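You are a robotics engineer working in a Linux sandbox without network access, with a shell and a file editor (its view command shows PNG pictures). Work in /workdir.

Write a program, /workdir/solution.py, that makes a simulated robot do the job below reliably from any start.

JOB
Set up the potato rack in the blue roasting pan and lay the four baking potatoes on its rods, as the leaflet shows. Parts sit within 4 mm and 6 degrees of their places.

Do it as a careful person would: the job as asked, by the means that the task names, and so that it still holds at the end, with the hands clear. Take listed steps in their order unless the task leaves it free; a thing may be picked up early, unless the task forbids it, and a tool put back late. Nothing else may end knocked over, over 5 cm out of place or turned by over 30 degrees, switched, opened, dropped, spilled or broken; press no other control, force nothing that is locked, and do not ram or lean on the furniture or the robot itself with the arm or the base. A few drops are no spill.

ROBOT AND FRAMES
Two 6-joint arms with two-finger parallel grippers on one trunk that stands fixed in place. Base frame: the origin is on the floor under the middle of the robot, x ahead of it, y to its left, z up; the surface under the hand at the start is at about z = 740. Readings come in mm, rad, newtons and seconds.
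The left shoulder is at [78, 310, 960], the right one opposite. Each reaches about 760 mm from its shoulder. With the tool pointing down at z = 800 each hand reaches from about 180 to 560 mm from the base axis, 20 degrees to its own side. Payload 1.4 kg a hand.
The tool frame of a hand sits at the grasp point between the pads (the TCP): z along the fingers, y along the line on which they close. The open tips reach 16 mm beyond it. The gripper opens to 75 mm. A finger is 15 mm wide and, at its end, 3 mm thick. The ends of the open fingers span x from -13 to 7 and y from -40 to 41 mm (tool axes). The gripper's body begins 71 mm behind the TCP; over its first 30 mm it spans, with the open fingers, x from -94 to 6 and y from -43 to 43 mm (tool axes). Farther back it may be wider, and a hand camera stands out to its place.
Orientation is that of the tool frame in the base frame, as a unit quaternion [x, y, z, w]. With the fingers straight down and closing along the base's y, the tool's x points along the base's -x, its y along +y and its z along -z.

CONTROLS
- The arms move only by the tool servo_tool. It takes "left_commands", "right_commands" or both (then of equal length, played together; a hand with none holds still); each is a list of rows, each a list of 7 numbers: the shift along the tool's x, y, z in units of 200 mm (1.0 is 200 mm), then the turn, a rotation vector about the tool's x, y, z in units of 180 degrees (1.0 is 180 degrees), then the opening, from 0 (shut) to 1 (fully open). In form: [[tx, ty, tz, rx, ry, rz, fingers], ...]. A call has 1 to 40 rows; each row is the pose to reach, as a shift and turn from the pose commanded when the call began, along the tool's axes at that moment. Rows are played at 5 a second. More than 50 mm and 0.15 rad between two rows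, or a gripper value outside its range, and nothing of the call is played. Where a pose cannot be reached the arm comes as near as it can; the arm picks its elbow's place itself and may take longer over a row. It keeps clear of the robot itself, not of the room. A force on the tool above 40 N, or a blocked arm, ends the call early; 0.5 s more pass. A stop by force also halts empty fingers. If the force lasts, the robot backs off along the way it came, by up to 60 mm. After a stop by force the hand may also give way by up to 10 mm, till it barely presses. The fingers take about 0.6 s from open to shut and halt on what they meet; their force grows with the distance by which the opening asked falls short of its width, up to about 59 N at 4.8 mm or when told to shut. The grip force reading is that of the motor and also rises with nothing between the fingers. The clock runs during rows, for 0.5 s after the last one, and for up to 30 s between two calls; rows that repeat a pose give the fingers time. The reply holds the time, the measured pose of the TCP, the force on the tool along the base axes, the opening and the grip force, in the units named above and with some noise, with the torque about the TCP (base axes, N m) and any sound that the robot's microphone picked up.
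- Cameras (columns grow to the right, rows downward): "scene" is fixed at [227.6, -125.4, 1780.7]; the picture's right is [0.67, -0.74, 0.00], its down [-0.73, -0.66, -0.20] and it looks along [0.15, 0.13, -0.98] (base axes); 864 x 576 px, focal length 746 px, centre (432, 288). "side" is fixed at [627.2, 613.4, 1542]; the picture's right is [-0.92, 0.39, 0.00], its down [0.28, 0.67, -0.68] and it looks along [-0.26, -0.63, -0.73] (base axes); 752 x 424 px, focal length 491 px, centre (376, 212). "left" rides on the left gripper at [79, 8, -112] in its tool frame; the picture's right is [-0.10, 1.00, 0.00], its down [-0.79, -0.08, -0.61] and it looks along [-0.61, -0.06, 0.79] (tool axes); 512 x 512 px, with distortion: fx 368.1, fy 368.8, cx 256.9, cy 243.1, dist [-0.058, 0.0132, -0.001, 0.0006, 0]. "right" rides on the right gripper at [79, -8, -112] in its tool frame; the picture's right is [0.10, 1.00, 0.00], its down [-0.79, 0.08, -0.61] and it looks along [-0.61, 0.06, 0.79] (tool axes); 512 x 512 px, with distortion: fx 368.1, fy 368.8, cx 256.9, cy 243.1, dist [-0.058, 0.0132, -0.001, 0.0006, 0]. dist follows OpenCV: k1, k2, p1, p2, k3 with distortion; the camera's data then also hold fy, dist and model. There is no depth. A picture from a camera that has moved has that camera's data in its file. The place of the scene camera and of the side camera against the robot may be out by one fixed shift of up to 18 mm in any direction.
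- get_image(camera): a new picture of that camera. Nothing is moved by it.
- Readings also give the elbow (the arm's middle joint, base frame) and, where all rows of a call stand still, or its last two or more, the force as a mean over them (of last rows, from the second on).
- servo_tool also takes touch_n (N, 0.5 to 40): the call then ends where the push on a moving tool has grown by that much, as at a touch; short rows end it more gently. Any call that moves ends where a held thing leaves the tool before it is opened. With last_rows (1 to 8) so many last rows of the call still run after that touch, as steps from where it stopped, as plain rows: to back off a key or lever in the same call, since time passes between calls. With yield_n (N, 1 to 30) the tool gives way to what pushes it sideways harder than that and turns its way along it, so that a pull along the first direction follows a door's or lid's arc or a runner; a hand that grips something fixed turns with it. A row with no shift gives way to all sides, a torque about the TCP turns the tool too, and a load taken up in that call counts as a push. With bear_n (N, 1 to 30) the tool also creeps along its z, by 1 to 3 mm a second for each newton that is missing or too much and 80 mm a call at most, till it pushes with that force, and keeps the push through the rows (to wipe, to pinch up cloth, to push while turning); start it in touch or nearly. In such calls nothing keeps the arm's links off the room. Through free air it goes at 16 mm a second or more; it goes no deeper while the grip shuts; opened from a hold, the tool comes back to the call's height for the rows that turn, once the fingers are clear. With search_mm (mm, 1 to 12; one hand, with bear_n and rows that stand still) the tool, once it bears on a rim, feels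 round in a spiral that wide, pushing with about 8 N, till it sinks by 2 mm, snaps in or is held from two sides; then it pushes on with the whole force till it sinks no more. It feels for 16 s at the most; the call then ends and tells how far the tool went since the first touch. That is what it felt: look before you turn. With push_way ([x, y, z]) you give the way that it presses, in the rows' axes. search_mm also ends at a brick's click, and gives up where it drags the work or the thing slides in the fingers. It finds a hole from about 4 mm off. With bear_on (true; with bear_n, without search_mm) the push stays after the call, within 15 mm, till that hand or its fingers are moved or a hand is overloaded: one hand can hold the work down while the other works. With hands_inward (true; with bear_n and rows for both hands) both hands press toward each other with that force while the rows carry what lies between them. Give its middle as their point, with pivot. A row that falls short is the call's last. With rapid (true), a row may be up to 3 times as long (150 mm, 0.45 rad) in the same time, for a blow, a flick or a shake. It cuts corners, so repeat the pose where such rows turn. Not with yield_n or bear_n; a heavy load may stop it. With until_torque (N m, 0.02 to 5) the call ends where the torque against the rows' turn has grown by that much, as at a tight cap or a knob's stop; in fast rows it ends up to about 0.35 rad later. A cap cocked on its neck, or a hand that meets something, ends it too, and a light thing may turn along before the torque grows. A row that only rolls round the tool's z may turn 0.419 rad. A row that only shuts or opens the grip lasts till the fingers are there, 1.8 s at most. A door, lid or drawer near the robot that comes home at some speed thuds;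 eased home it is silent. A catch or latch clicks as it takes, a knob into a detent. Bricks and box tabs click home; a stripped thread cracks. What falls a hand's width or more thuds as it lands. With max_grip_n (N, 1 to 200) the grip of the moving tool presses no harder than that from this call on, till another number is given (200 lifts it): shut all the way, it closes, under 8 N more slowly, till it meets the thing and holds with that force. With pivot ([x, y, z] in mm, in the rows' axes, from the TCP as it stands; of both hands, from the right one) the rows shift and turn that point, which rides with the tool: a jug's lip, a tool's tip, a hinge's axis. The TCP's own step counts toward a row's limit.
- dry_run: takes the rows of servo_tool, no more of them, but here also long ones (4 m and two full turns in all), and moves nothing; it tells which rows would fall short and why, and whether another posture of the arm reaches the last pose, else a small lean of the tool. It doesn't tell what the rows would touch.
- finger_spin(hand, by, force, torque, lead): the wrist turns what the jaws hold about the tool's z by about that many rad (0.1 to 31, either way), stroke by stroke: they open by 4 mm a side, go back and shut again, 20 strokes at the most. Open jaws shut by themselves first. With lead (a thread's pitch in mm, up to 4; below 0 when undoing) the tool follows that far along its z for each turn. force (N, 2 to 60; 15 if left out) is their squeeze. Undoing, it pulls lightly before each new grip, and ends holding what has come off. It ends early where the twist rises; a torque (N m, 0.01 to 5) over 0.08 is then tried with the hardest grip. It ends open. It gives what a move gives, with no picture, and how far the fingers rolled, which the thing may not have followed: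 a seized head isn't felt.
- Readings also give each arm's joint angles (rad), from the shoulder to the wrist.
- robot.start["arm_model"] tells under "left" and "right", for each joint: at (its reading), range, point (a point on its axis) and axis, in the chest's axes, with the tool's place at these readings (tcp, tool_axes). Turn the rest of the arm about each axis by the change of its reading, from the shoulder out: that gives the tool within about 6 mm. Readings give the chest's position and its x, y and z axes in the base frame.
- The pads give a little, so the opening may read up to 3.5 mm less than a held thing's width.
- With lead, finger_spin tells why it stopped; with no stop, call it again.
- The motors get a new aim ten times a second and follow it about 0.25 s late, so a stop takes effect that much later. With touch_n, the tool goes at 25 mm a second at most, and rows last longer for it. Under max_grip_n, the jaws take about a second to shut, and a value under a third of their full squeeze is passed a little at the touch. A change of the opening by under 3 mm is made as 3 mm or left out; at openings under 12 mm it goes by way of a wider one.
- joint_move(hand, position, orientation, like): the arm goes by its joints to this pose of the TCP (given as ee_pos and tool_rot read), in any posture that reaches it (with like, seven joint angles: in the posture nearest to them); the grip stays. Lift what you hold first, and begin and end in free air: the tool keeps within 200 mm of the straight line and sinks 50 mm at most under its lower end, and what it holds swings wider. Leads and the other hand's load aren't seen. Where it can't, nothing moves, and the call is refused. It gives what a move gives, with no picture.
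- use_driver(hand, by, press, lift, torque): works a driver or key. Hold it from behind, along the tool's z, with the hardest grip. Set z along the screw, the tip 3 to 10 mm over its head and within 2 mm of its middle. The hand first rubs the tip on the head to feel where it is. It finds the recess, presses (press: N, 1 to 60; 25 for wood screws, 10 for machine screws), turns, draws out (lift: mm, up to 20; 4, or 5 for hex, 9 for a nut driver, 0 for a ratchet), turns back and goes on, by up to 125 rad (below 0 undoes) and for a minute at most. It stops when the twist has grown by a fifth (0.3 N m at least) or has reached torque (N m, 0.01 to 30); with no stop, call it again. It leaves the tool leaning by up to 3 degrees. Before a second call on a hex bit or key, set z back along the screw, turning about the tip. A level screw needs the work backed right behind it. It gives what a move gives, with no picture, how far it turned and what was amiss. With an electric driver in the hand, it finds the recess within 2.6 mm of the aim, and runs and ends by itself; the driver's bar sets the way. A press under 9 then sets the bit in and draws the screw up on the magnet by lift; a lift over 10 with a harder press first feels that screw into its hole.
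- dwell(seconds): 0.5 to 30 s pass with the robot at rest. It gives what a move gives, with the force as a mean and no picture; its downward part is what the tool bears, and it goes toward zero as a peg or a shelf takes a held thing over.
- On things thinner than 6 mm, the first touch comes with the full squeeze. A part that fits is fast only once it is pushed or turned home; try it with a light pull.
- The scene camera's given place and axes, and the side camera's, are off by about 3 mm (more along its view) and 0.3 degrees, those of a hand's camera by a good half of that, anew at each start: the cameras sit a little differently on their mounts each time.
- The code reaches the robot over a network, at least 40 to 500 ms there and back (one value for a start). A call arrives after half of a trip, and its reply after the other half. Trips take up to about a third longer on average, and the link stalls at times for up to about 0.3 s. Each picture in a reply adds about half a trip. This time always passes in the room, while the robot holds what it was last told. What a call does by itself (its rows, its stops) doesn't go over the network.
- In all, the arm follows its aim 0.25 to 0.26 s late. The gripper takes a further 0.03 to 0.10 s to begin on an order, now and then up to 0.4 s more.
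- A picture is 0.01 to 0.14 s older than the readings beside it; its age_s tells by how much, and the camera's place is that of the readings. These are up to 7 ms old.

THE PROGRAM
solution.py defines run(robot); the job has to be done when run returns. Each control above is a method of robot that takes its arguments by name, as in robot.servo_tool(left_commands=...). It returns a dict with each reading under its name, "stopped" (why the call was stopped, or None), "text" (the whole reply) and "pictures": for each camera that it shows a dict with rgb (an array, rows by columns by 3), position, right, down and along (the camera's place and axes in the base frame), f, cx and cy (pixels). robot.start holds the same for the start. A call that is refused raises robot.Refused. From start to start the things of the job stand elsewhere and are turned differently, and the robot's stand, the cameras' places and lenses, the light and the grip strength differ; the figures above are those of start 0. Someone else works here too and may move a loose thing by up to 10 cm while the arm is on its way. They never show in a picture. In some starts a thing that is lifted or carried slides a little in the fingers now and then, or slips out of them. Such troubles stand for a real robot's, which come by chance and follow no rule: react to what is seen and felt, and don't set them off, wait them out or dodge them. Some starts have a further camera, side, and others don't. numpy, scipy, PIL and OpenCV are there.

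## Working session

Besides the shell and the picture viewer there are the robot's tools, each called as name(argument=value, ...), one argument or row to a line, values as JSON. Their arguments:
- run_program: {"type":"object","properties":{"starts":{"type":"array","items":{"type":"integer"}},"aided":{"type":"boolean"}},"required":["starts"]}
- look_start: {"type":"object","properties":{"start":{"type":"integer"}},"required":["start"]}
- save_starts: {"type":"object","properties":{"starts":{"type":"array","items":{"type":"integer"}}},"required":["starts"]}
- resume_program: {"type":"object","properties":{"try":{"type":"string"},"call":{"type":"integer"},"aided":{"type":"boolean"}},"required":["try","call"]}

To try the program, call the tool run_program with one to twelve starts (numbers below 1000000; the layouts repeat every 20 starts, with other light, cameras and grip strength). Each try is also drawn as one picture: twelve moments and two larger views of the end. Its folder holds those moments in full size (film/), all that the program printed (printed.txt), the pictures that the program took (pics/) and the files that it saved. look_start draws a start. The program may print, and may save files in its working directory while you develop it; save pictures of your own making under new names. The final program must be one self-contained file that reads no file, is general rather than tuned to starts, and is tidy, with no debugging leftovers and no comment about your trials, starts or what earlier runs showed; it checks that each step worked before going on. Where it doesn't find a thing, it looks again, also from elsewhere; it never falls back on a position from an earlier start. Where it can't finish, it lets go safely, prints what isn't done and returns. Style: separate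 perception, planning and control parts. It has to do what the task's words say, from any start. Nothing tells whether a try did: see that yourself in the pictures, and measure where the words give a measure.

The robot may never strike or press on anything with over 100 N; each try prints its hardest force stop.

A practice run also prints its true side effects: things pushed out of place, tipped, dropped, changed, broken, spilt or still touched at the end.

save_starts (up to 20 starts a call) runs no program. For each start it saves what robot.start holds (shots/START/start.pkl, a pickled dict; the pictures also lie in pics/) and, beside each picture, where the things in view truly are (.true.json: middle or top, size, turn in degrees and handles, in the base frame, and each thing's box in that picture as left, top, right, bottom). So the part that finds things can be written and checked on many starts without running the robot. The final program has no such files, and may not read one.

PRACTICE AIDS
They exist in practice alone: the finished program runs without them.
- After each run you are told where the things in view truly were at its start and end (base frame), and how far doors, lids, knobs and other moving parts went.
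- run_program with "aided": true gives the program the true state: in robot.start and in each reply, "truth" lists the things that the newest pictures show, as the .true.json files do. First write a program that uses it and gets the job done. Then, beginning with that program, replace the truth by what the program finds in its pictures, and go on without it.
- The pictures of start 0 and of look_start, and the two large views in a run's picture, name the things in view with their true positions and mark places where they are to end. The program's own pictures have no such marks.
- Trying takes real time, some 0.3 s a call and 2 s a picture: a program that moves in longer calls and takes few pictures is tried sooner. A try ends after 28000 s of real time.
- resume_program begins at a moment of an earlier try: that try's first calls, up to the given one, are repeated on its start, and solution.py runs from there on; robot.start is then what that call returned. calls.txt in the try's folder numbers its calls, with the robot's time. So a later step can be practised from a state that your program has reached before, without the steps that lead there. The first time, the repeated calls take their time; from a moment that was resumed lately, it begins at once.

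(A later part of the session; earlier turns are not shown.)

```bash
cd /workdir; cat src/20_view.py
```

```text
# ======================================================================================
# PERCEPTION
# ======================================================================================

def blueness(colours):
    return np.log((colours[..., 2] + 8) / (colours[..., 0] + 8))


def white_balanced(rgb):
    """The picture with its colour cast taken out, judged by the things in it that are about grey."""
    image = rgb.astype(np.float32)
    few = image[::6, ::6].reshape(-1, 3)
    grey = few[(np.abs(blueness(few) - 0.05) < 0.22) & (few[:, 1] > 60) & (few.max(1) < 245)]
    if len(grey) > 50:
        image *= np.median(grey[:, 1:2] / grey, axis=0)
    return image


class View:
    """One picture, with its lens and the pose that the camera is believed to have."""

    FINGER = np.array([(7, 0, 17), (7, 3, 17), (-4, 0, 17), (-4, 3, 17), (6, 27, -52), (6, 33, -71),
                       (6, 0, -71), (-68, 0, -71), (-68, 27, -71)], float)

    def __init__(self, name, picture):
        self.name, self.rgb = name, picture["rgb"]
        self.image = white_balanced(self.rgb)
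        self.light = cv2.GaussianBlur(np.log(self.image.mean(2) + 20), (0, 0), 0.9)
        self.height, self.width = self.rgb.shape[:2]
        axes = np.array([picture["right"], picture["down"], picture["along"]]).T
        self.given = pose(Rotation.from_matrix(axes).as_matrix(), picture["position"])
        self.pose = self.given
        self.focal = np.array([picture["f"], picture.get("fy", picture["f"])], float)
        self.centre = np.array([picture["cx"], picture["cy"]], float) - 0.5
        self.dist = np.array(picture.get("dist", np.zeros(5)), float)
        self.free = np.ones((self.height, self.width), bool)
        self.joints = self.slack = self.mount = None

    def ride(self, joints, slack, mount, opening):
        """Notes where a hand's camera was, and blanks out the hand's own fingers and body."""
        self.joints, self.slack, self.mount = joints, slack, mount
        hidden = np.zeros(self.free.shape, np.uint8)
        for side in (1, -1):
            finger = (self.FINGER + [0, opening / 2, 0]) * [1, side, 1]
            pixels = self.project(apply(self.pose @ inv(mount), finger))
            cv2.fillConvexPoly(hidden, cv2.convexHull(np.round(pixels).astype(np.int32)), 1)
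        hidden[int(0.69 * self.height):] = 1
        self.free = cv2.dilate(hidden, np.ones((15, 15), np.uint8)) == 0

    def with_hand(self):
        """The same view with the fingers not blanked out, for what lies between them."""
        other = copy.copy(self)
        other.free = self.free.copy()
        other.free[:int(0.7 * self.height)] = True
        return other

    def without(self, points, margin=5):
        """The same view with the convex hull of these points blanked out."""
        other = copy.copy(self)
        points = points[(points - self.eye) @ self.pose[:3, 2] > 10]
        if len(points) > 2:
            hull = cv2.convexHull(np.clip(self.project(points), -9999, 9999).astype(np.int32))
            hidden = cv2.fillConvexPoly(np.zeros(self.free.shape, np.uint8), hull, 1)
            other.free = self.free & (cv2.dilate(hidden, np.ones((2 * margin + 1,) * 2, np.uint8)) == 0)
        return other

    @property
    def eye(self):
        return self.pose[:3, 3]

    def project(self, points):
        X = (np.asarray(points, float) - self.eye) @ self.pose[:3, :3]
        depth = np.maximum(X[..., 2], 1e-3)
        x, y = X[..., 0] / depth, X[..., 1] / depth
        k1, k2, p1, p2, k3 = self.dist
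        r2 = np.minimum(x * x + y * y, 2.0)
        gain = 1 + r2 * (k1 + r2 * (k2 + r2 * k3))
        bent = [x * gain + 2 * p1 * x * y + p2 * (r2 + 2 * x * x),
                y * gain + p1 * (r2 + 2 * y * y) + 2 * p2 * x * y]
        return np.stack(bent, -1) * self.focal + self.centre

    def rays(self, pixels):
        K = np.array([[self.focal[0], 0, self.centre[0]], [0, self.focal[1], self.centre[1]], [0, 0, 1]])
        flat = cv2.undistortPoints(np.asarray(pixels, float).reshape(-1, 1, 2), K, self.dist).reshape(-1, 2)
        return np.c_[flat, np.ones(len(flat))] @ self.pose[:3, :3].T

    def on_level(self, pixels, z):
        rays = self.rays(pixels)
        return self.eye + rays * ((z - self.eye[2]) / rays[:, 2])[:, None]

    def sample(self, pixels, image=None):
        """Picture values at a two-dimensional array of pixel places."""
        image = self.image if image is None else image
        return cv2.remap(image, pixels.astype(np.float32), None, cv2.INTER_LINEAR,
                         borderMode=cv2.BORDER_REPLICATE)

    def shows(self, pixels, margin=3):
        """Which pixel places lie in the picture and are not behind the camera's own hand."""
        u, v = pixels[..., 0], pixels[..., 1]
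        inside = (u > margin) & (v > margin) & (u < self.width - 1 - margin) & (v < self.height - 1 - margin)
        rows = np.clip(np.round(v), 0, self.height - 1).astype(int)
        columns = np.clip(np.round(u), 0, self.width - 1).astype(int)
        return inside & self.free[rows, columns]

    def profiles(self, pixels, normals, reach, along=2):
        """Colours across edges: the offsets in pixels, and one row of colours for each edge."""
        offsets = np.arange(-reach, reach + 0.01, 0.5)
        lines = pixels[:, None] + normals[:, None] * offsets[None, :, None]
        tangents = np.c_[-normals[:, 1], normals[:, 0]][:, None]
        rows = [self.sample(lines + tangents * k) for k in range(-along, along + 1)]
        return offsets, np.mean(rows, 0)


def linear(colours):
    """Picture values made proportional to light, in which blur leaves an edge in its place."""
    return 255 * (np.maximum(colours, 0) / 255) ** 2.2


def slope(rows, blur=1.0):
    return np.gradient(gaussian_filter1d(rows, blur, axis=1), 0.5, axis=1)


def closeness(offsets, reach):
    return np.exp(-0.5 * (offsets / reach) ** 2) * (np.abs(offsets) <= reach)


def peaks(rows, offsets):
    """Place, height and index of the highest value in each row."""
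    k = np.clip(rows.argmax(1), 1, len(offsets) - 2)
    i = np.arange(len(rows))
    a, b, c = rows[i, k - 1], rows[i, k], rows[i, k + 1]
    return offsets[k] + 0.5 * np.clip(0.5 * (a - c) / np.minimum(a - 2 * b + c, -1e-6), -1, 1), b, k


def behind_box(points, eye, low, high):
    rays = points - eye + 1e-9
    a, b = (np.asarray(low) - eye) / rays, (np.asarray(high) - eye) / rays
    enter, leave = np.minimum(a, b).max(1), np.maximum(a, b).min(1)
    return (enter < leave) & (enter < 1) & (leave > 0)


class Shape:
    """A thing's edges, and how they are told in a picture.

    `covers` are boxes in its own frame that hide what lies behind them.
    """

    covers = ()

    def covered(self, boxes):
        other = copy.copy(self)
        other.covers = self.covers + tuple(boxes)
        return other

    def edges(self, eye, spacing):
        """Points and tangents of the edges that show from a place in the thing's own frame.

        The cross product of the tangent and the line of sight points out of the thing.
        """
        raise NotImplementedError

    def match(self, view, pixels, normals, reach):
        """How far along its normal each edge is found, and whether it is found at all."""
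        offsets, colours = view.profiles(pixels, normals, reach + 2)
        strength = norm(slope(colours), axis=2)
        rough, _, k = peaks(strength * closeness(offsets, reach), offsets)
        found, _, _ = peaks(norm(slope(linear(colours)), axis=2) * (np.abs(offsets - rough[:, None]) < 1.8), offsets)
        return found, strength[np.arange(len(k)), k] > 5.0

    def find(self, view, T, reach):
        """How many points are looked for; and of those found, the points, their pixels and normals."""
        points, pixels, normals = self.outline(view, T)
        if not len(points):
            return 0, points, pixels, normals
        offsets, ok = self.match(view, pixels, normals, reach)
        return len(points), points[ok], (pixels + normals * offsets[:, None])[ok], normals[ok]

    def scores(self, view, T, moves):
        """How well the edges lie on those of a picture (0 to 1), for each shift in the thing's frame."""
        points, _, normals = self.outline(view, T, 5.0)
        if not len(points):
            return np.zeros(len(moves))
        light = cv2.GaussianBlur(np.log(view.image + 20), (0, 0), 1.0)
        places = view.project(apply(T, points + moves[:, None]))
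        down, right = (view.sample(places, np.gradient(light, axis=k)) for k in (0, 1))
        nx, ny = normals[:, :1], normals[:, 1:]
        strength = (np.abs(right * nx + down * ny) - np.abs(right * ny - down * nx)).max(2)
        return (np.clip(strength / 0.05, 0, 1) * view.shows(places)).mean(1)

    def outline(self, view, T, spacing=4.0):
        """The edges in a picture: points in the thing's frame, their pixels and their normals."""
        eye = apply(inv(T), view.eye)
        points, tangents = self.edges(eye, spacing / view.focal[0])
        pixels = view.project(apply(T, points))
        steps = view.project(apply(T, points + 0.1 * tangents)) - pixels
        ahead = (apply(T, points) - view.eye) @ view.pose[:3, 2] > 15
        keep = ahead & view.shows(pixels) & (norm(steps, axis=1) > 1e-3)
        for low, high in self.covers:
            keep &= ~behind_box(points, eye, low, high)
        steps = unit(steps[keep])
        return points[keep], pixels[keep], np.c_[steps[:, 1], -steps[:, 0]]


class Fit:
    """A fitted pose, with the number and share of edge points that agree with it.

    `information` and `measured` tell what the pictures alone say of the pose.
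    """

    def __init__(self, T, count=0, share=0.0, information=np.zeros((6, 6)), measured=None):
        self.pose, self.count, self.share = T, count, share
        self.information, self.measured = information, measured

    def good(self, count, share):
        return self.count >= count and self.share >= share


def fit_shape(shapes, views, guess, doubt, reaches=(6, 4, 3, 2), start=None):
    """Moves a shape until its edges lie on those of the pictures.

    It is held near the guess by `doubt`: standard deviations, or a covariance.
    """
    prior = np.diag(doubt ** -2.0) if doubt.ndim == 1 else inv(doubt)
    T = guess if start is None else start
    probes = np.diag([0.01] * 3 + [1e-4] * 3)
    for reach in reaches:
        found, expected = [], 0
        for view, shape in itertools.product(views, shapes):
            sought, *matches = shape.find(view, T, reach)
            expected += sought
            found.append((view, *matches))
        if sum(len(f[1]) for f in found) < 6:
            return Fit(T)

        def misses(at):
            return np.concatenate([((v.project(apply(at, p)) - m) * n).sum(1) for v, p, m, n in found])

        r = misses(T)
        J = np.array([(misses(T @ from_twist(p)) - r) / p.sum() for p in probes]).T
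        for scale in (1.0, 0.5, 0.25, 0.2):
            weights = 1 / (1 + (r / max(0.5, scale * reach)) ** 2) / max(1.0, 0.2 * reach) ** 2
            information = J.T @ (J * weights[:, None])
            pull = J.T @ (weights * r) + prior @ to_twist(inv(guess) @ T)
            T = T @ from_twist(-np.linalg.solve(information + prior, pull))
            r = misses(T)
    count = int((np.abs(r) < 1.2).sum())
    alone = -np.linalg.solve(information + 1e-3 * prior, J.T @ (weights * r))
    return Fit(T, count, count / expected, information, T @ from_twist(alone))


def along_lines(starts, ends, eye, spacing):
    """Points on straight edges, evenly spread as seen from the eye; and the edge of each."""
    a, b = starts - eye, ends - eye
    angles = np.arccos(np.clip((unit(a) * unit(b)).sum(1), -1, 1))
    total = np.r_[0, np.cumsum(angles)]
    marks = np.arange(spacing / 2, total[-1], spacing)
    k = np.searchsorted(total, marks, "right") - 1
    t = (marks - total[k]) / angles[k]
    near, far = norm(a[k], axis=1) * np.sin(t * angles[k]), norm(b[k], axis=1) * np.sin((1 - t) * angles[k])
    t = (near / (near + far))[:, None]
    return starts[k] * (1 - t) + ends[k] * t, unit(ends - starts)[k], k


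class Convex(Shape):
    """A convex thing, of which the silhouette is used."""

    def __init__(self, vertices):
        self.vertices = np.asarray(vertices, float)

    def edges(self, eye, spacing):
        rays = unit(self.vertices - eye)
        ahead = unit(rays.min(0) + rays.max(0))
        across = unit(np.cross(ahead, [0.3, 0.5, 0.8]))
        flat = rays @ np.c_[across, np.cross(ahead, across)] / np.maximum(rays @ ahead, 0.02)[:, None]
        hull = self.vertices[cv2.convexHull((1000 * flat).astype(np.float32), returnPoints=False).ravel()]
        return along_lines(hull, np.roll(hull, -1, 0), eye, spacing)[:2]
```

```bash
cd /workdir; cat src/25_things.py
```

```text
class Coloured(Convex):
    """A blue (hue 1) or brown (hue -1) thing, told from what is round it by its colour."""

    def __init__(self, vertices, hue, least):
        super().__init__(vertices)
        self.hue, self.least = hue, least

    def colour_edge(self, view, pixels, normals, reach):
        """Where the colour ends, roughly, and the profiles in which that was found."""
        offsets, colours = view.profiles(pixels, normals, reach + 5)
        tint = self.hue * blueness(gaussian_filter1d(colours, 1.0, axis=1))
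        rough, _, k = peaks(-slope(tint, 1.5) * (np.abs(offsets) <= reach), offsets)
        i = np.arange(len(k))
        inner, outer = (i, np.maximum(k - 7, 0)), (i, np.minimum(k + 7, len(offsets) - 1))
        ok = (tint[inner] - tint[outer] > 0.22) & (tint[inner] > self.least) & (tint[outer] < self.least + 0.05)
        return offsets, linear(colours), np.abs(offsets - rough[:, None]) < 2.6, inner, outer, ok

    def match(self, view, pixels, normals, reach):
        offsets, light, near, inner, outer, ok = self.colour_edge(view, pixels, normals, reach)
        own, other = light[inner], unit(light[outer])
        amount = np.einsum("ijk,ik->ij", light, own - other * (own * other).sum(1, keepdims=True))
        return peaks(-slope(amount) * near, offsets)[0], ok


class Wooden(Coloured):
    """A brown thing that is made up of boxes."""

    def __init__(self, *boxes):
        super().__init__(np.vstack([corners(*box) for box in boxes]), -1, 0.25)
        self.boxes = boxes

    def edges(self, eye, spacing):
        parts = []
        for box in self.boxes:
            points, tangents = Convex(corners(*box)).edges(eye, spacing)
            beyond, keep = points + 400 * unit(points - eye), np.ones(len(points), bool)
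            for other in self.boxes:
                if other is not box:
                    keep &= ~behind_box(beyond, eye, *other)
            parts.append(np.c_[points, tangents][keep])
        return np.hsplit(np.vstack(parts), 2)


class PanRim(Coloured):
    """The pan's outline where it is the rim; lower down, the glossy wall mirrors the table."""

    def edges(self, eye, spacing):
        points, tangents = super().edges(eye, spacing)
        return points[points[:, 2] > 24], tangents[points[:, 2] > 24]

    def match(self, view, pixels, normals, reach):
        offsets, light, near, _, _, ok = self.colour_edge(view, pixels, normals, reach)
        found, rise, k = peaks(slope(light[..., 0]) * near, offsets)
        before, after, beyond = (light[np.arange(len(k)), np.clip(k + n, 0, len(offsets) - 1), 0] for n in (-4, 3, 6))
        return found, ok & (rise > 1.0) & (beyond > 1.25 * before) & (beyond > 0.8 * after)


class PostTops(Shape):
    """The tops of the posts that form the pan's slots: lighter than what is round them."""

    covers = tuple(((x - 3.5, -135, 0), (x + 3.5, 135, 28.5)) for x in (-83, 83))

    def __init__(self):
        loops = []
        for sx, sy, inner in itertools.product((1, -1), (1, -1), (99.4, 113.4)):
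            (x0, x1), (y0, y1) = sorted([sx * 66.9, sx * 84]), sorted([sy * inner, sy * (inner + 7.05)])
            loops.append([(x, y, POST_TOP) for x, y in ((x0, y0), (x0, y1), (x1, y1), (x1, y0))])
        starts, ends = np.reshape(loops, (-1, 3)), np.roll(loops, -1, 1).reshape(-1, 3)
        self.starts, self.ends = starts + unit(ends - starts), ends - unit(ends - starts)

    def edges(self, eye, spacing):
        return along_lines(self.starts, self.ends, eye, 0.7 * spacing)[:2]

    def match(self, view, pixels, normals, reach):
        reach = min(reach, 5)
        offsets, colours = view.profiles(pixels, normals, reach + 2, along=1)
        light = colours.mean(2)
        _, fall, k = peaks(-slope(light) * closeness(offsets, reach), offsets)
        found, _, _ = peaks(-slope(linear(light)) * (np.abs(offsets - offsets[k, None]) < 1.6), offsets)
        return found, (fall > 2.0) & (blueness(colours[np.arange(len(k)), k]) > 0.2)


class Plate(Shape):
    """A notched plate. Its frame is at the middle of its foot, with x along it and z up."""

    def __init__(self):
        outline = [(-80, 0), (-80, 49), (-77.4, 52)]
        for x in NOTCHES:
            outline += [(x - 7.2, 52), (x - 4.6, 49), (x - 4.6, 40), (x + 4.6, 40), (x + 4.6, 49), (x + 7.2, 52)]
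        outline += [(77.4, 52), (80, 49), (80, 0)]
        self.corners = np.array([(x, 0, z) for x, z in outline], float)
        self.sides = np.roll(self.corners, -1, 0) - self.corners
        self.outward = unit(np.cross(self.sides, [0, 1, 0]))
        self.vertices = corners((-80, -2.5, 0), (80, 2.5, 52))
        limits = np.r_[-80, np.ravel([(x - 4.6, x + 4.6) for x in NOTCHES]), 80].reshape(-1, 2)
        self.covers = (((-79.7, -2.3, 0.3), (79.7, 2.3, 39.8)),) + tuple(
            ((a + 0.2, -2.3, 30), (b - 0.2, 2.3, 48.8)) for a, b in limits) + tuple(
            ((a + 2.8, -2.3, 30), (b - 2.8, 2.3, 51.8)) for a, b in limits)

    def edges(self, eye, spacing):
        shown = ((eye - self.corners) * self.outward).sum(1) > 0
        half, starts, ends = np.array([0, 2.5, 0]), [], []
        for side in (1, -1):
            which = shown | (side * eye[1] > 2.5)
            starts.append(self.corners[which] + side * half)
            ends.append(starts[-1] + self.sides[which])
        which = shown | np.roll(shown, 1)
        starts.append(self.corners[which] - 0.7 * half)
        ends.append(self.corners[which] + 0.7 * half)
        return along_lines(np.vstack(starts), np.vstack(ends), eye, 0.7 * spacing)[:2]


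class PlateEdgeOn(Plate):
    """A plate as a hand sees it from in line with it: its near end and its top."""

    def edges(self, eye, spacing):
        points, tangents = super().edges(eye, spacing)
        keep = (points[:, 0] < -79.9) | (points[:, 2] > 48.9)
        return points[keep], tangents[keep]

    def search(self, view, T, pivot, distance, turn):
        """Slides and turns the plate in its own plane till the steps of its top lie on edges."""
        points, tangents = self.edges(apply(inv(T), view.eye), 2e-3)
        points = np.unique(points[np.abs(tangents[:, 1]) > 0.9].round(2) * [1, 0, 1], axis=0)
        points = points[~np.any([behind_box(points, apply(inv(T), view.eye), *box) for box in self.covers], 0)]
        light = cv2.GaussianBlur(np.log(view.image.mean(2) + 20), (0, 0), sigmaX=1.5, sigmaY=0.7)
        strength = np.minimum(np.abs(np.gradient(light, axis=0)), 0.07) * view.free
        steps = np.arange(-distance, distance + 0.1, 0.4)
        moves = np.array([(x, 0, z) for x in steps for z in steps])
        best = (-np.inf, T)
        for angle in np.arange(-turn, turn + 0.1, 0.4):
            turned = shift(*pivot) @ pose(rot_y(angle)) @ shift(*-np.asarray(pivot, float))
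            score = view.sample(view.project(apply(T, apply(turned, points) + moves[:, None])), strength).sum(1)
            score = score * (1 - 0.004 * norm(moves, axis=1) - 0.004 * abs(angle))
            if score.max() > best[0]:
                best = (score.max(), T @ shift(*moves[score.argmax()]) @ turned)
        return best[1]


class PlateTop(Plate):
    """What shows of a plate above the pan's rim."""

    def edges(self, eye, spacing):
        points, tangents = super().edges(eye, spacing)
        return points[points[:, 2] > 30], tangents[points[:, 2] > 30]


class RodShaft(Shape):
    """The shaft of a rod over the blue pan. The rod's frame is at its middle, with x along it."""

    def edges(self, eye, spacing):
        distance = np.hypot(eye[1], eye[2])
        angles = np.arctan2(eye[2], eye[1]) + np.array([1, -1]) * np.arccos(min(1.0, 4 / distance))
        touches = np.c_[np.zeros(2), 4 * np.cos(angles), 4 * np.sin(angles)]
        reach = np.array([[102.0, 0, 0], [-102.0, 0, 0]])
        return along_lines(touches + reach, touches - reach, eye, 1.5 * spacing)[:2]

    def match(self, view, pixels, normals, reach):
        if reach < 5:
            return super().match(view, pixels, normals, reach)
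        offsets, colours = view.profiles(pixels, normals, reach + 2)
        found, rise, _ = peaks(slope(blueness(colours), 2.0) * (np.abs(offsets) <= reach), offsets)
        return found, rise > 0.04


class Placed(Shape):
    """A shape as a part of a larger thing."""

    def __init__(self, shape, T):
        self.shape, self.pose = shape, T

    def find(self, view, T, reach):
        sought, points, pixels, normals = self.shape.find(view, T @ self.pose, reach)
        return sought, apply(self.pose, points), pixels, normals


class RodHead(Convex):
    def __init__(self, end):
        t = np.linspace(0, 2 * np.pi, 24, endpoint=False)
        super().__init__(np.vstack([np.c_[np.full(24, end * x), r * np.cos(t), r * np.sin(t)]
                                    for x, r in ((116, 6.9), (116.2, 7), (121, 7), (122, 6))]))
        self.covers = (((-116, -4.5, -4.5), (116, 4.5, 4.5)),)

    def edges(self, eye, spacing):
        return super().edges(eye, 0.6 * spacing)


def fit_held_rod(view, T):
    """Finds a rod in the fingers of the hand that took the picture, by its two heads.

    The near head is close to the camera. The far one is the first bright ridge along the shaft,
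    in the slit between the fingers.
    """
    head, doubt = RodHead(-1), spread(1.5, 1, 1.5, 0.01, 0.01, 0.01)
    sight = unit(([-119, 0, 0] - apply(inv(T), view.eye)) * [1, 0, 1])
    grid = itertools.product(np.arange(-8, 8.1, 2), np.arange(-2.8, 2.9, 0.35), np.arange(-12, 12.1, 0.35))
    moves = np.array(list(grid)) @ [sight, [0, 1, 0], np.cross(sight, [0, 1, 0])]
    scores = head.scores(view, T, moves) * (1 - 0.01 * norm(moves, axis=1))
    T = fit_shape([head], [view], T @ shift(*moves[scores.argmax()]), doubt, (4, 3, 2)).pose
    poses = [T @ shift(-119, 0, 0) @ pose(rot_y(angle)) @ shift(119, 0, 0) for angle in np.arange(11, -8, -0.1)]
    pixels = view.project([[apply(P, (119, y, np.sqrt(49 - y * y))) for P in poses]
                           for y in np.array([-1, -2, -3]) * SIDE[view.name]])
    ridge = -gaussian_filter1d(np.log(view.sample(pixels).mean((0, 2)) + 20), 2.5, order=2)
    if ridge.max() < 0.008:
        return Fit(T)
    first = np.argmax(ridge > 0.008)
    return fit_shape([head], [view], poses[first + ridge[first:first + 12].argmax()], doubt, (3, 2))


class Skin(Shape):
    """The speckles on one potato, learnt from pictures in which its pose is known."""

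    STEP, HALF = 0.5, 9

    def __init__(self):
        self.centres, self.normals = potato_vertices(420), potato_normals(420)
        across = unit(np.cross(self.normals, [0.1, 0.2, 1.0]))
        self.axes = np.stack([across, np.cross(self.normals, across)], 1)
        self.patches, self.clearness = {}, np.zeros(len(self.centres))

    def learn(self, view, T):
        """Keeps the patches that this view shows more clearly than any before."""
        clearness = self._clearness(view, T)
        for k in np.flatnonzero(clearness > 1.3 * self.clearness):
            self.patches[k], self.clearness[k] = self._patch(view, T, k, self.HALF), clearness[k]

    def _clearness(self, view, T):
        sight = apply(inv(T), view.eye) - self.centres
        square = (unit(sight) * self.normals).sum(1)
        rims = self.centres[:, None] + self.HALF * self.STEP * np.concatenate([self.axes, -self.axes], 1)
        shown = (square > 0.5) & view.shows(view.project(apply(T, rims))).all(1)
        return shown * square / np.maximum(norm(sight, axis=1), 120)

    def _patch(self, view, T, k, half):
        """A square of the skin, laid flat and with the shading taken out."""
        steps = self.STEP * np.arange(-half, half + 1)
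        places = self.centres[k] + np.stack(np.meshgrid(steps, steps), -1) @ self.axes[k]
        patch = view.sample(view.project(apply(T, places)), view.light)
        return np.clip(patch - cv2.GaussianBlur(patch, (0, 0), 4.0), -0.08, 0.08)

    def find(self, view, T, reach):
        sought, found = np.flatnonzero(self._clearness(view, T) * self.clearness), []
        far = int(np.ceil(reach / self.STEP * norm(T[:3, 3] - view.eye) / view.focal[0])) + 1
        offsets = self.STEP * np.arange(-far, far + 1)
        for k in sought:
            patch = self._patch(view, T, k, self.HALF + far)
            score = cv2.matchTemplate(patch, self.patches[k], cv2.TM_CCOEFF_NORMED)
            row, column = np.unravel_index(score.argmax(), score.shape)
            if score[row, column] > 0.55 and 0 < row < 2 * far and 0 < column < 2 * far:
                place = self.centres[k] + peaks(np.array([score[row], score[:, column]]), offsets)[0] @ self.axes[k]
                found += [np.r_[self.centres[k], place, normal] for normal in np.eye(2)]
        points, places, normals = np.hsplit(np.reshape(found, (-1, 8)), [3, 6])
        return 2 * len(sought), points, view.project(apply(T, places)), normals


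class Potato:
    """One potato: its pose and, once it lies on the rods, its place there."""

    def __init__(self, T):
        self.pose, self.place, self.skin = T, None, Skin()
        self.fits, self.tries = False, 0

    def recognise(self, view):
        """Finds it by its outline, as it lies on the table either way round, and learns its skin."""
        guesses = [level(self.pose) @ pose(rot_z(yaw) @ rot_x(POTATO_ROLL)) for yaw in (0, 180)]
        fit = max((fit_shape(POTATO, [view], T, spread(10, 10, 2, 0.3, 0.3, 10), (30, 20, 12, 8, 5, 3, 2))
                   for T in guesses), key=lambda fit: fit.count)
        if fit.good(40, 0.6):
            self.pose = fit.pose
            self.skin.learn(view, fit.pose)
        return fit.good(40, 0.6)

    def follow(self, view, T, doubt=spread(3, 3, 3, 6, 3, 3)):
        """Finds it near a pose by its outline and its speckles."""
        rough = fit_shape(POTATO, [view], T, np.minimum(doubt, spread(20, 20, 20, 1, 2, 20)), (30, 20, 12, 8, 5)).pose
        for roll in (0, 10, -10, 20, -20, 30, -30):
            start = fit_shape([self.skin], [view], rough @ pose(rot_x(roll)), spread(1, 1, 1, 6, 3, 3), (12, 6)).pose
            fit = fit_shape([self.skin, *POTATO], [view], T, doubt, (5, 3, 2), start)
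            if fit.good(40, 0.4) and fit_shape([self.skin], [view], fit.pose, doubt / 100, (2,)).good(10, 0.3):
                self.pose = fit.pose
                return True
        return False


def corners(low, high):
    return np.array(list(itertools.product(*zip(low, high))), float)


def pan_vertices():
    loops = []
    for t in np.linspace(0, np.pi / 2, 4):
        c, s = 1 - np.cos(t), 1 - np.sin(t)
        for inset, z in ((2.5 * c, 28 - 2.5 * s), (1.2 + 6.4 * c, 6.4 * s)):
            for k, (sx, sy) in enumerate([(1, 1), (-1, 1), (-1, -1), (1, -1)]):
                a = (k + np.linspace(0, 1, 7)) * np.pi / 2
                loops.append(np.c_[sx * 72.6 + (12.4 - inset) * np.cos(a),
                                   sy * 122.6 + (12.4 - inset) * np.sin(a), np.full(7, z)])
    return np.vstack(loops)


def potato_vertices(count=1500):
    """A potato, with x along it and y across its width: an ellipsoid scaled by a polynomial."""
    k = np.arange(count) + 0.5
    x, turn = 1 - 2 * k / count, k * np.pi * (3 - 5 ** 0.5)
    u = np.c_[x, np.sqrt(1 - x * x) * np.cos(turn), np.sqrt(1 - x * x) * np.sin(turn)]
    powers = [(i, j, n - i - j) for n in (7, 8) for i in range(n + 1) for j in range(n + 1 - i)]
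    scale = sum(c * np.prod(u ** p, axis=1) for c, p in zip(POTATO_TERMS, powers))
    return u * scale[:, None] * [44, 27, 21]


def potato_normals(count):
    points, surface = potato_vertices(count), potato_vertices(3000)
    near = [surface[norm(surface - point, axis=1) < 7] for point in points]
    normals = np.array([np.linalg.svd(patch - patch.mean(0))[2][2] for patch in near])
    return normals * np.sign((normals * points).sum(1, keepdims=True))


PAN_FLOOR, POST_TOP, ROD_SEAT, POTATO_SEAT = 3.5, 24.3, 47.5, 69.4
POTATO_HEIGHT, POTATO_ROLL = 20.3, 13.0
NOTCHES = (-55, -21, 21, 55)
HOLDER_SLOTS = (-24, 24)
REST_PLACES = (-49.5, -16.5, 16.5, 49.5)
POTATO_TERMS = (
    0.026, 0.001, -0.157, 0.066, -0.064, -0.092, 0.033, 0.001, 0.004, 0.203, -0.228, -0.244, -0.292, -0.110,
    -0.042, -0.128, 0.456, 0.369, -0.316, -0.001, -0.032, 0.079, 0.001, 0.548, 0.063, -0.019, -0.150, 0.460,
    -0.069, 0.050, -0.177, 0.046, -0.040, 0.076, 0.125, 0.024, 0.959, 0.060, 4.534, 0.060, 6.312, 0.108, 3.971,
    0.037, 0.997, -0.047, -0.169, 0.413, 0.430, 0.511, 0.377, 0.159, 0.016, 4.698, 0.105, 12.982, 0.478, 13.149,
    0.020, 4.208, 0.127, 0.422, -0.033, -0.282, -0.176, 0.050, 7.969, 0.028, 15.637, 0.188, 7.494, 0.289, 0.090,
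    0.556, 0.132, 4.524, -0.195, 4.853, -0.151, -0.064, 0.907)

PAN_OUTLINE = Coloured(pan_vertices(), 1, 0.25)
PAN = (PanRim(pan_vertices(), 1, 0.25), PostTops())
HOLDER = (Wooden(((-38, -88, 0), (38, 88, 18))).covered(((x - 5, -83, 18), (x + 5, 83, 61)) for x in HOLDER_SLOTS),)
REST = (Wooden(((-74.8, -65.5, 0), (74.8, 65.5, 7)), *(((x - 5.3, -63.6, 7), (x + 5.3, 63.6, 22)) for x in (-65, 65)))
        .covered(((-125, y - 6.5, 17), (125, y + 6.5, 27)) for y in REST_PLACES),)
PLATE, PLATE_EDGE_ON = (Plate(),), (PlateEdgeOn(),)
POTATO = (Coloured(potato_vertices(), -1, 0.25),)


class TopView:
    """A picture laid flat on a level, for finding things by their colour and outline."""

    CELL = 2.5

    def __init__(self, view, low, high, z):
        self.view, self.z = view, z
        xs, ys = (np.arange(a, b, self.CELL) for a, b in zip(low, high))
        self.places = np.stack(np.meshgrid(xs, ys, [z], indexing="ij"), -1)[:, :, 0]
        pixels = view.project(self.places)
        self.known = view.shows(pixels) & ((self.places - view.eye) @ view.pose[:3, 2] > 20)
        self.tint = blueness(view.sample(pixels, cv2.GaussianBlur(view.image, (0, 0), 0.8)))

    def footprint(self, vertices, T, size):
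        """The cells that a convex thing hides, in a square of that size round its place."""
        points = apply(T, vertices)
        eye = self.view.eye if self.view.name in HANDS else T[:3, 3] + [0, 0, 1e4]
        flat = eye + (points - eye) * ((self.z - eye[2]) / np.minimum(points[:, 2] - eye[2], -1))[:, None]
        cells = ((flat - T[:3, 3])[:, 1::-1] / self.CELL + size // 2) * 16
        mask = np.zeros((size, size), np.uint8)
        return cv2.fillConvexPoly(mask, cv2.convexHull(cells.astype(np.int32)), 1, shift=4)

    def scores(self, shape, z, yaws):
        """For each cell the best agreement (up to 1) of the shape's outline there, and its yaw."""
        colour = np.clip((shape.hue * self.tint - 0.2) / 0.08, -1, 1).astype(np.float32)
        if shape.covers:
            colour = cv2.morphologyEx(colour, cv2.MORPH_CLOSE, cv2.getStructuringElement(cv2.MORPH_ELLIPSE, (7, 7)))
        colour *= self.known
        size = 2 * int(np.abs(shape.vertices[:, :2]).max() * 1.3 / self.CELL + 16) + 1
        middle, brush = self.places.mean((0, 1)), cv2.getStructuringElement(cv2.MORPH_ELLIPSE, (9, 9))
        best, best_yaw = np.full(colour.shape, -1.0), np.zeros(colour.shape)
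        for yaw in yaws:
            T = flat_pose(middle[0], middle[1], z, yaw)
            body = self.footprint(shape.vertices, T, size)
            inner, outer = body - cv2.erode(body, brush), cv2.dilate(body, brush) - body
            kernel = (inner / max(inner.sum(), 1) - outer / max(outer.sum(), 1)).astype(np.float32) / 2
            score = cv2.filter2D(colour, -1, kernel, borderType=cv2.BORDER_CONSTANT)
            best_yaw[score > best] = yaw
            best = np.maximum(best, score)
        return best, best_yaw

    def search(self, shape, z, yaws, count=1, apart=50.0, allowed=None):
        """The best places of a shape, as (score, pose), no nearer to each other than `apart`."""
        score, yaw = self.scores(shape, z, yaws)
        if allowed is not None:
            score[~allowed(self.places)] = -1
        found = []
        for _ in range(count):
            cell = np.unravel_index(score.argmax(), score.shape)
            found.append((score[cell], flat_pose(*self.places[cell][:2], z, yaw[cell])))
            score[norm(self.places - self.places[cell], axis=2) < apart] = -1
        return found
```

```bash
cd /workdir; cat src/30_calib.py src/35_scene.py src/40_plan.py
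```

```text
def adjoint(T):
    """Carries a small motion of a frame over to the frame T that rides on it."""
    R, (x, y, z) = T[:3, :3].T, T[:3, 3]
    return np.block([[R, -R @ np.array([[0, -z, y], [z, 0, -x], [-y, x, 0]])], [np.zeros((3, 3)), R]])


class Calibration:
    """Where the hands and cameras truly are, worked out from sightings of things on the table.

    Each arm has an offset and some play in every joint, and its camera sits a little off on its
    mount. The unknowns are these, the table's height, and x, y and yaw of each mark (a thing
    that stood still while it was sighted).
    """

    SCATTER = 0.09 * DEG
    ARM_PRIOR = np.r_[np.zeros(12), np.array([0.15, 0.05, 0.04, 0.04, 0.06, 0.07]) * DEG]
    ARM_SIGMA = np.r_[np.full(6, 2.0 * DEG), spread(1.5, 1.5, 1.5, 0.2, 0.2, 0.2), np.full(6, 0.04 * DEG)]
    TABLE = 36

    def __init__(self, chains):
        self.chains = chains
        self.prior = np.r_[self.ARM_PRIOR, self.ARM_PRIOR, 0.0]
        self.sigma = np.r_[self.ARM_SIGMA, self.ARM_SIGMA, 2.0]
        self.values = self.prior.copy()
        self.covariance = np.diag(self.sigma ** 2)
        self.sightings = []

    @property
    def table(self):
        return TABLE_Z + self.values[self.TABLE]

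    def offsets(self, hand):
        return self.values[18 * HANDS.index(hand):][:6]

    def mount_error(self, hand):
        return from_twist(self.values[18 * HANDS.index(hand) + 6:][:6])

    def play(self, hand):
        return self.values[18 * HANDS.index(hand) + 12:][:6]

    def angles(self, hand, readings, slack):
        """The true joint angles; slack tells to which side (-1 to 1) each joint's play is taken up."""
        return readings + self.offsets(hand) - self.play(hand) * slack

    def tool(self, view):
        return self.chains[view.name].forward(self.angles(view.name, view.joints, view.slack))

    def camera(self, view):
        return self.tool(view) @ view.mount @ self.mount_error(view.name)

    def new_mark(self, T, doubt):
        """Adds a mark believed at T, give or take so many mm, and returns its handle."""
        start = [T[0, 3], T[1, 3], heading(T) * DEG]
        sigma = [doubt, doubt, doubt / 200]
        self.prior, self.values = np.r_[self.prior, start], np.r_[self.values, start]
        self.sigma = np.r_[self.sigma, sigma]
        self.covariance = block_diag(self.covariance, np.diag(np.square(sigma)))
        return len(self.values) - 3

    def mark(self, k):
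        return flat_pose(*self.values[k:k + 2], self.table, self.values[k + 2] / DEG)

    def _model(self, view, k):
        """How the mark's place in the camera changes with the unknowns, and the noise in it."""
        at, arm = self.mark(k), 18 * HANDS.index(view.name)
        joints = self.chains[view.name].jacobian(view.joints + self.offsets(view.name), at)
        J = np.zeros((6, len(self.values)))
        J[:, arm:arm + 6], J[:, arm + 12:arm + 18] = -joints, joints * view.slack
        J[:, arm + 6:arm + 12] = -adjoint(inv(self.camera(view)) @ at)
        J[:3, k:k + 2], J[5, k + 2], J[2, self.TABLE] = at[:2, :3].T, 1, 1
        return J, joints @ joints.T * self.SCATTER ** 2 + np.diag(spread(0.4, 0.4, 0.4, 0.08, 0.08, 0.08) ** 2)

    def doubt(self, view, k):
        """The covariance of where a mark will be found by a view."""
        J, noise = self._model(view, k)
        return J @ self.covariance @ J.T + noise

    def add(self, view, k, fit):
        self.sightings.append((view, k, inv(view.pose) @ fit.measured, inv(fit.information + 1e-9 * np.eye(6))))
        self.solve()

    def solve(self):
        """Updates the unknowns, and returns how badly each sighting agrees with them."""
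        for _ in range(3):
            information = np.diag(self.sigma ** -2.0)
            pull, misses = (self.prior - self.values) / self.sigma ** 2, []
            for view, k, seen, covariance in self.sightings:
                J, noise = self._model(view, k)
                miss = to_twist(inv(self.mark(k)) @ self.camera(view) @ seen)
                weight = inv(covariance + noise)
                misses.append(np.sqrt(abs(miss @ weight @ miss)))
                weight = weight * min(1.0, 3.5 / misses[-1])
                information, pull = information + J.T @ weight @ J, pull + J.T @ weight @ miss
            self.covariance = inv(information)
            self.values = self.values + self.covariance @ pull
        return np.array(misses)


class Landmark:
    """A thing that stands flat on the table, followed from picture to picture."""

    def __init__(self, outline, shapes, calibration, T):
        self.outline, self.shapes, self.calibration = outline, shapes, calibration
        self.mark = calibration.new_mark(T, 12.0)

    @property
    def pose(self):
        return self.calibration.mark(self.mark)

    def touched(self, doubt=1.5):
        """Allows for the thing having been nudged."""
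        self.mark = self.calibration.new_mark(self.pose, doubt)

    def moved_to(self, T):
        self.mark = self.calibration.new_mark(T, 8.0)

    def sight(self, view, covers=()):
        """Fits the thing in a view near where it was, and lets the calibration learn from that.

        Returns its pose as this view has it, or None if it isn't there.
        """
        view.pose = self.calibration.camera(view)
        doubt = self.calibration.doubt(view, self.mark)
        shapes = [shape.covered(covers) for shape in self.shapes]
        starts, least = [self.pose], (35, 0.55)
        if np.sqrt(doubt[0, 0] + doubt[1, 1]) > 8:
            offsets = np.random.default_rng(0).multivariate_normal(np.zeros(6), doubt / 3, 6)
            starts += [self._search(view, 60, 9)] + [self.pose @ from_twist(offset) for offset in offsets]
            starts = [fit_shape([self.outline.covered(covers)], [view], self.pose, doubt, (30, 24, 16, 10, 6), T).pose
                      for T in starts]
            least = (55, 0.7)
        fit = max((fit_shape(shapes, [view], self.pose, 2 * doubt, (10, 6, 4, 3, 2), T) for T in starts),
                  key=lambda fit: fit.count)
        miss = to_twist(inv(self.pose) @ fit.pose)
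        if not fit.good(*least) or miss @ np.linalg.solve(doubt, miss) > 40:
            return None
        self.calibration.add(view, self.mark, fit)
        return self.calibration.camera(view) @ inv(view.pose) @ fit.pose

    def find_again(self, view, covers=()):
        """Looks for the thing in a wider area, in case it has been moved."""
        view.pose = self.calibration.camera(view)
        start, doubt = self._search(view, 130, 45), spread(10, 10, 2, 0.4, 0.4, 5)
        T = fit_shape([self.outline.covered(covers)], [view], start, doubt, (24, 16, 10, 6)).pose
        fit = fit_shape([shape.covered(covers) for shape in self.shapes], [view], start, doubt, (10, 6, 4, 3, 2), T)
        if not fit.good(60, 0.7):
            return None
        self.mark = self.calibration.new_mark(fit.pose, 4.0)
        return self.sight(view, covers)

    def _search(self, view, distance, turn):
        T = self.pose
        top = TopView(view, T[:2, 3] - distance - 160, T[:2, 3] + distance + 160, T[2, 3] + 16)
        return top.search(self.outline, T[2, 3], heading(T) + np.arange(-turn, turn + 1, 3),
                          allowed=lambda places: norm(places[..., :2] - T[:2, 3], axis=-1) < distance)[0][1]


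def level(T):
    return flat_pose(*T[:3, 3], heading(T))


def survey(view):
    """The rough places of all things in a picture from above; None for what isn't seen."""
    top = TopView(view, (200, -640), (800, 580), TABLE_Z + 18)
    taken, found = [], {}

    def free(places):
        clear = np.ones(places.shape[:2], bool)
        for T, half_x, half_y in taken:
            local = apply(inv(T), places)
            clear &= (np.abs(local[..., 0]) > half_x + 15) | (np.abs(local[..., 1]) > half_y + 15)
        return clear

    for name, shapes in (("pan", PAN), ("rest", REST), ("holder", HOLDER)):
        score, T = top.search(shapes[0], TABLE_Z, range(-90, 90, 3), allowed=free)[0]
        found[name] = None
        if score > 0.56:
            found[name] = level(fit_shape(shapes, [view], T, spread(4, 4, 0.1, 0.01, 0.01, 2), (5, 4, 3)).pose)
            taken.append((T, *shapes[0].vertices.max(0)[:2]))
    places = top.search(POTATO[0], TABLE_Z + POTATO_HEIGHT, range(-90, 90, 10), 4, allowed=free)
    found["potatoes"] = [T for score, T in places if score > 0.65]
    return found


# ======================================================================================
# PLANNING
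# ======================================================================================

def grasp(pitch, roll, point):
    """The tool's pose in a thing's frame: closing across it, with the camera on its -x side."""
    return pose(rot_x(roll) @ rot_y(-pitch) @ DOWN, point)


def lifted(T, height):
    return shift(0, 0, height) @ T


def aim_camera(mount, target, yaw, pitch, distance, row_angle):
    """The tool's pose that puts a target so far from the camera, and so many degrees up the picture."""
    R = rot_z(yaw) @ rot_y(-pitch) @ DOWN
    sight = apply(mount, distance * np.array([0, -np.sin(row_angle * DEG), np.cos(row_angle * DEG)]))
    return pose(R, np.asarray(target, float) - R @ sight)


def hand_balls(opening):
    """The hand as balls in the tool's frame: x, y, z and radius."""
    balls = [(85, 0, -122, 24), (45, 0, -130, 22), (-44, 0, -135, 42), (-44, 0, -185, 42)]
    for side in (1, -1):
        y = opening / 2
        balls += [(2, side * (y + 1.5), 13, 4), (-2, side * (y + 3), 0, 7), (-6, side * (y + 6), -18, 11),
                  (-12, side * (y + 10), -42, 17), (-36, side * (y + 10), -55, 15),
                  (-12, side * max(28, y + 12), -82, 20), (-74, side * max(28, y + 12), -88, 20)]
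    return np.array(balls, float)


def box_balls(low, high, radius):
    """A long thing as a row of balls along its x."""
    xs = np.linspace(low[0] + radius, high[0] - radius, int((high[0] - low[0]) / 14) + 1)
    zs = np.unique([low[2] + radius, high[2] - radius])
    return np.array([(x, 0, z, radius) for x in xs for z in zs], float)


def moved_balls(T, balls):
    return np.c_[apply(T, balls[:, :3]), balls[:, 3]]


class Room:
    """What the arms have to keep clear of: the table and a set of named boxes."""

    def __init__(self):
        self.boxes, self.table = {}, TABLE_Z

    def put(self, name, T, low, high, rounding=0.0):
        self.boxes[name] = (inv(T), (np.asarray(low) + high) / 2, (np.asarray(high) - low) / 2 - rounding, rounding)

    def drop(self, name):
        self.boxes.pop(name, None)

    def clearance(self, balls, ignore=()):
        least = (balls[:, 2] - balls[:, 3]).min() - self.table
        for name, (to_box, middle, half, rounding) in self.boxes.items():
            if name not in ignore and name[0] not in ignore:
                beyond = np.abs(apply(to_box, balls[:, :3]) - middle) - half
                gaps = norm(np.maximum(beyond, 0), axis=1) + np.minimum(beyond.max(1), 0) - balls[:, 3]
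                least = min(least, gaps.min() - rounding)
        return least


class Planner:
    """Postures and paths for one arm, in its true joint angles."""

    SEED = np.array([0.0, 0.8, 1.2, 0.6, 1.57, 0.0])

    def __init__(self, hand, calibration, room):
        self.hand, self.calibration, self.room = hand, calibration, room
        self.chain = calibration.chains[hand]
        self.load = np.zeros((0, 4))
        self.opening = 75.0
        self.other_arm = np.zeros((0, 4))

    def angles(self, T, margin=0.07, seed=None):
        """The angles for a pose, or None unless it is well within reach."""
        if seed is None:
            seed = self.SEED + [np.arctan2(T[1, 3] - 310 * SIDE[self.hand], T[0, 3] - 78), 0, 0, 0, 0, 0]
        q = self.chain.inverse(T, seed)
        if q is None:
            return None
        readings = q - self.calibration.offsets(self.hand)
        room = min((readings - self.chain.range[:, 0]).min(), (self.chain.range[:, 1] - readings).min())
        return q if room > margin and readings[2] > 0.38 + margin else None

    def balls(self, q):
        """The arm, the hand and what it holds, as balls in the base frame."""
        T, joints, _ = self.chain.frames(q)
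        forearm = [np.r_[joints[2] + (joints[3] - joints[2]) * t, 42] for t in (0, 0.33, 0.67, 1)]
        return np.vstack([moved_balls(T, np.vstack([hand_balls(self.opening), self.load])), forearm])

    def clearance(self, q, ignore=()):
        balls = self.balls(q)
        least = self.room.clearance(balls, ignore)
        trunk = np.hypot(np.maximum(balls[:, 0] - 130, 0), np.maximum(np.abs(balls[:, 1]) - 150, 0))
        least = min(least, (trunk - balls[:, 3]).min())
        if len(self.other_arm):
            gaps = norm(balls[:, None, :3] - self.other_arm[:, :3], axis=2) - balls[:, 3:] - self.other_arm[:, 3]
            least = min(least, gaps.min() - 20)
        return least

    def first_free(self, poses, gap, ignore=()):
        """The first of some poses that is within reach and has that much room round it."""
        for T in poses:
            q = self.angles(T)
            if q is not None and self.clearance(q, ignore) >= gap:
                return T
        return None

    def strain(self, T):
        """0 for a pose that the arm takes with its elbow well bent, 1 at full stretch, infinite beyond that."""
        q = self.angles(T, 0.04)
        return np.inf if q is None else max(0.0, (58 - q[2] / DEG) / 32)

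    def leaning(self, seat, held, price=0.025):
        """A seat, rolled toward the robot as far as that saves more strain than `price` for each degree."""
        seats = {lean: seat @ pose(rot_x(SIDE[self.hand] * lean)) for lean in range(0, 40, 2)}
        return seats[min(seats, key=lambda lean: self.strain(seats[lean] @ inv(held)) + price * lean)]

    def raised(self, q, frame, height):
        """The angles at which the shoulder alone has raised a frame on the tool."""
        rate = frame[2, :3] @ self.chain.jacobian(q, frame)[:3, 1]
        return q + [0, height / rate, 0, 0, 0, 0]

    def between(self, a, b, step):
        """Angles on the way from a to b, about `step` mm apart at the tool."""
        A, B = self.chain.forward(a), self.chain.forward(b)
        length = max(norm(B[:3, 3] - A[:3, 3]), 300 * norm(rotvec(inv(A) @ B)), 300 * np.abs(b - a).max())
        count = max(1, int(np.ceil(length / step)))
        return [a + (b - a) * k / count for k in range(1, count + 1)]

    def straight(self, q, T, step):
        """Angles that take the tool along a straight line; None if that leaves the arm's reach."""
        A, path = self.chain.forward(q), []
        way = to_twist(inv(A) @ T)
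        count = max(1, int(np.ceil(max(norm(way[:3]), 300 * norm(way[3:])) / step)))
        for k in range(1, count + 1):
            q = self.angles(A @ from_twist(way * k / count), 0.01, q)
            if q is None:
                return None
            path.append(q)
        return path

    def route(self, q, T, gap=15.0):
        """Waypoints to a pose that keep clear of everything; None if there are none."""
        goal = self.angles(T, 0.02)
        if goal is None:
            return None
        A, ends = self.chain.forward(q), (self.clearance(q), self.clearance(goal))
        detours = [(0, 0), (25, 0), (50, 0), (40, 50), (85, 0), (80, 60), (130, 40), (110, 130)]
        leave = [self._detour(A, q, *d) for d in detours]
        enter = [self._detour(T, goal, *d) for d in detours]
        for i, j in sorted(itertools.product(range(len(detours)), repeat=2), key=lambda p: (max(p), sum(p))):
            if leave[i] is None or enter[j] is None:
                continue
            waypoints = [q] + [leave[i]] * (i > 0) + [enter[j]] * (j > 0) + [goal]
            path = [p for a, b in zip(waypoints, waypoints[1:]) for p in self.between(a, b, 15)]
            if all(self.clearance(p) >= min(gap, ends[0] - 2 + 2 * k, ends[1] - 2 + 2 * (len(path) - 1 - k))
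                   for k, p in enumerate(path)):
                return waypoints[1:]
        return None

    def _detour(self, T, q, up, back):
        inward = unit([78 - T[0, 3], 310 * SIDE[self.hand] - T[1, 3], 0])
        angles = self.angles(shift(*(back * inward + [0, 0, up])) @ T, 0.03, q)
        return self.raised(q, T, up) if angles is None and not back else angles



def potato_grip(pitch, roll):
    return grasp(pitch, roll, (0, 0, 0)) @ shift(0, 0, -9)


def plan_potato(planner, source, name, seat, most_roll, most_strain):
    """The best way for one arm to take a potato and lay it flat on a seat.

    Returns its cost, the grip in the potato's frame and the roll that the potato is left with;
    None if there is no way.
    """
    def roomy(T, gap):
        return (planner.room.clearance(moved_balls(T, hand_balls(53)), [name]) > 2.3
                and planner.room.clearance(moved_balls(T, hand_balls(68)), [name]) > gap)

    ways = []
    for pitch, lean in itertools.product((18, 25, 32, 38, 44, 50), range(-15, 22, 3)):
        roll = SIDE[planner.hand] * lean
        strain = planner.strain(seat @ potato_grip(pitch, roll))
        if strain < most_strain and roomy(seat @ potato_grip(pitch, roll), 1):
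            cost = 2 * strain + (lean / 22) ** 2 + ((pitch - 27) / 22) ** 2
            ways += [(cost + bool(left) * (1 + abs(left) / 20), pitch, roll, left)
                     for left in range(-most_roll, most_roll + 1, 3)]
    shoulder = np.array([78, 310 * SIDE[planner.hand], 0])
    lying = upright(source, (source[:3, 3] - shoulder) * [1, 1, 0])
    for cost, pitch, roll, left in sorted(ways):
        grip = potato_grip(pitch, roll - left)
        if abs(roll - left) < 23 and roomy(lying @ grip, 3) and planner.strain(lying @ grip) < most_strain + 0.15:
            return cost, inv(source) @ lying @ grip, (pitch, roll, round(float(planner.strain(seat @ potato_grip(pitch, roll))),2)), left
    return None
```

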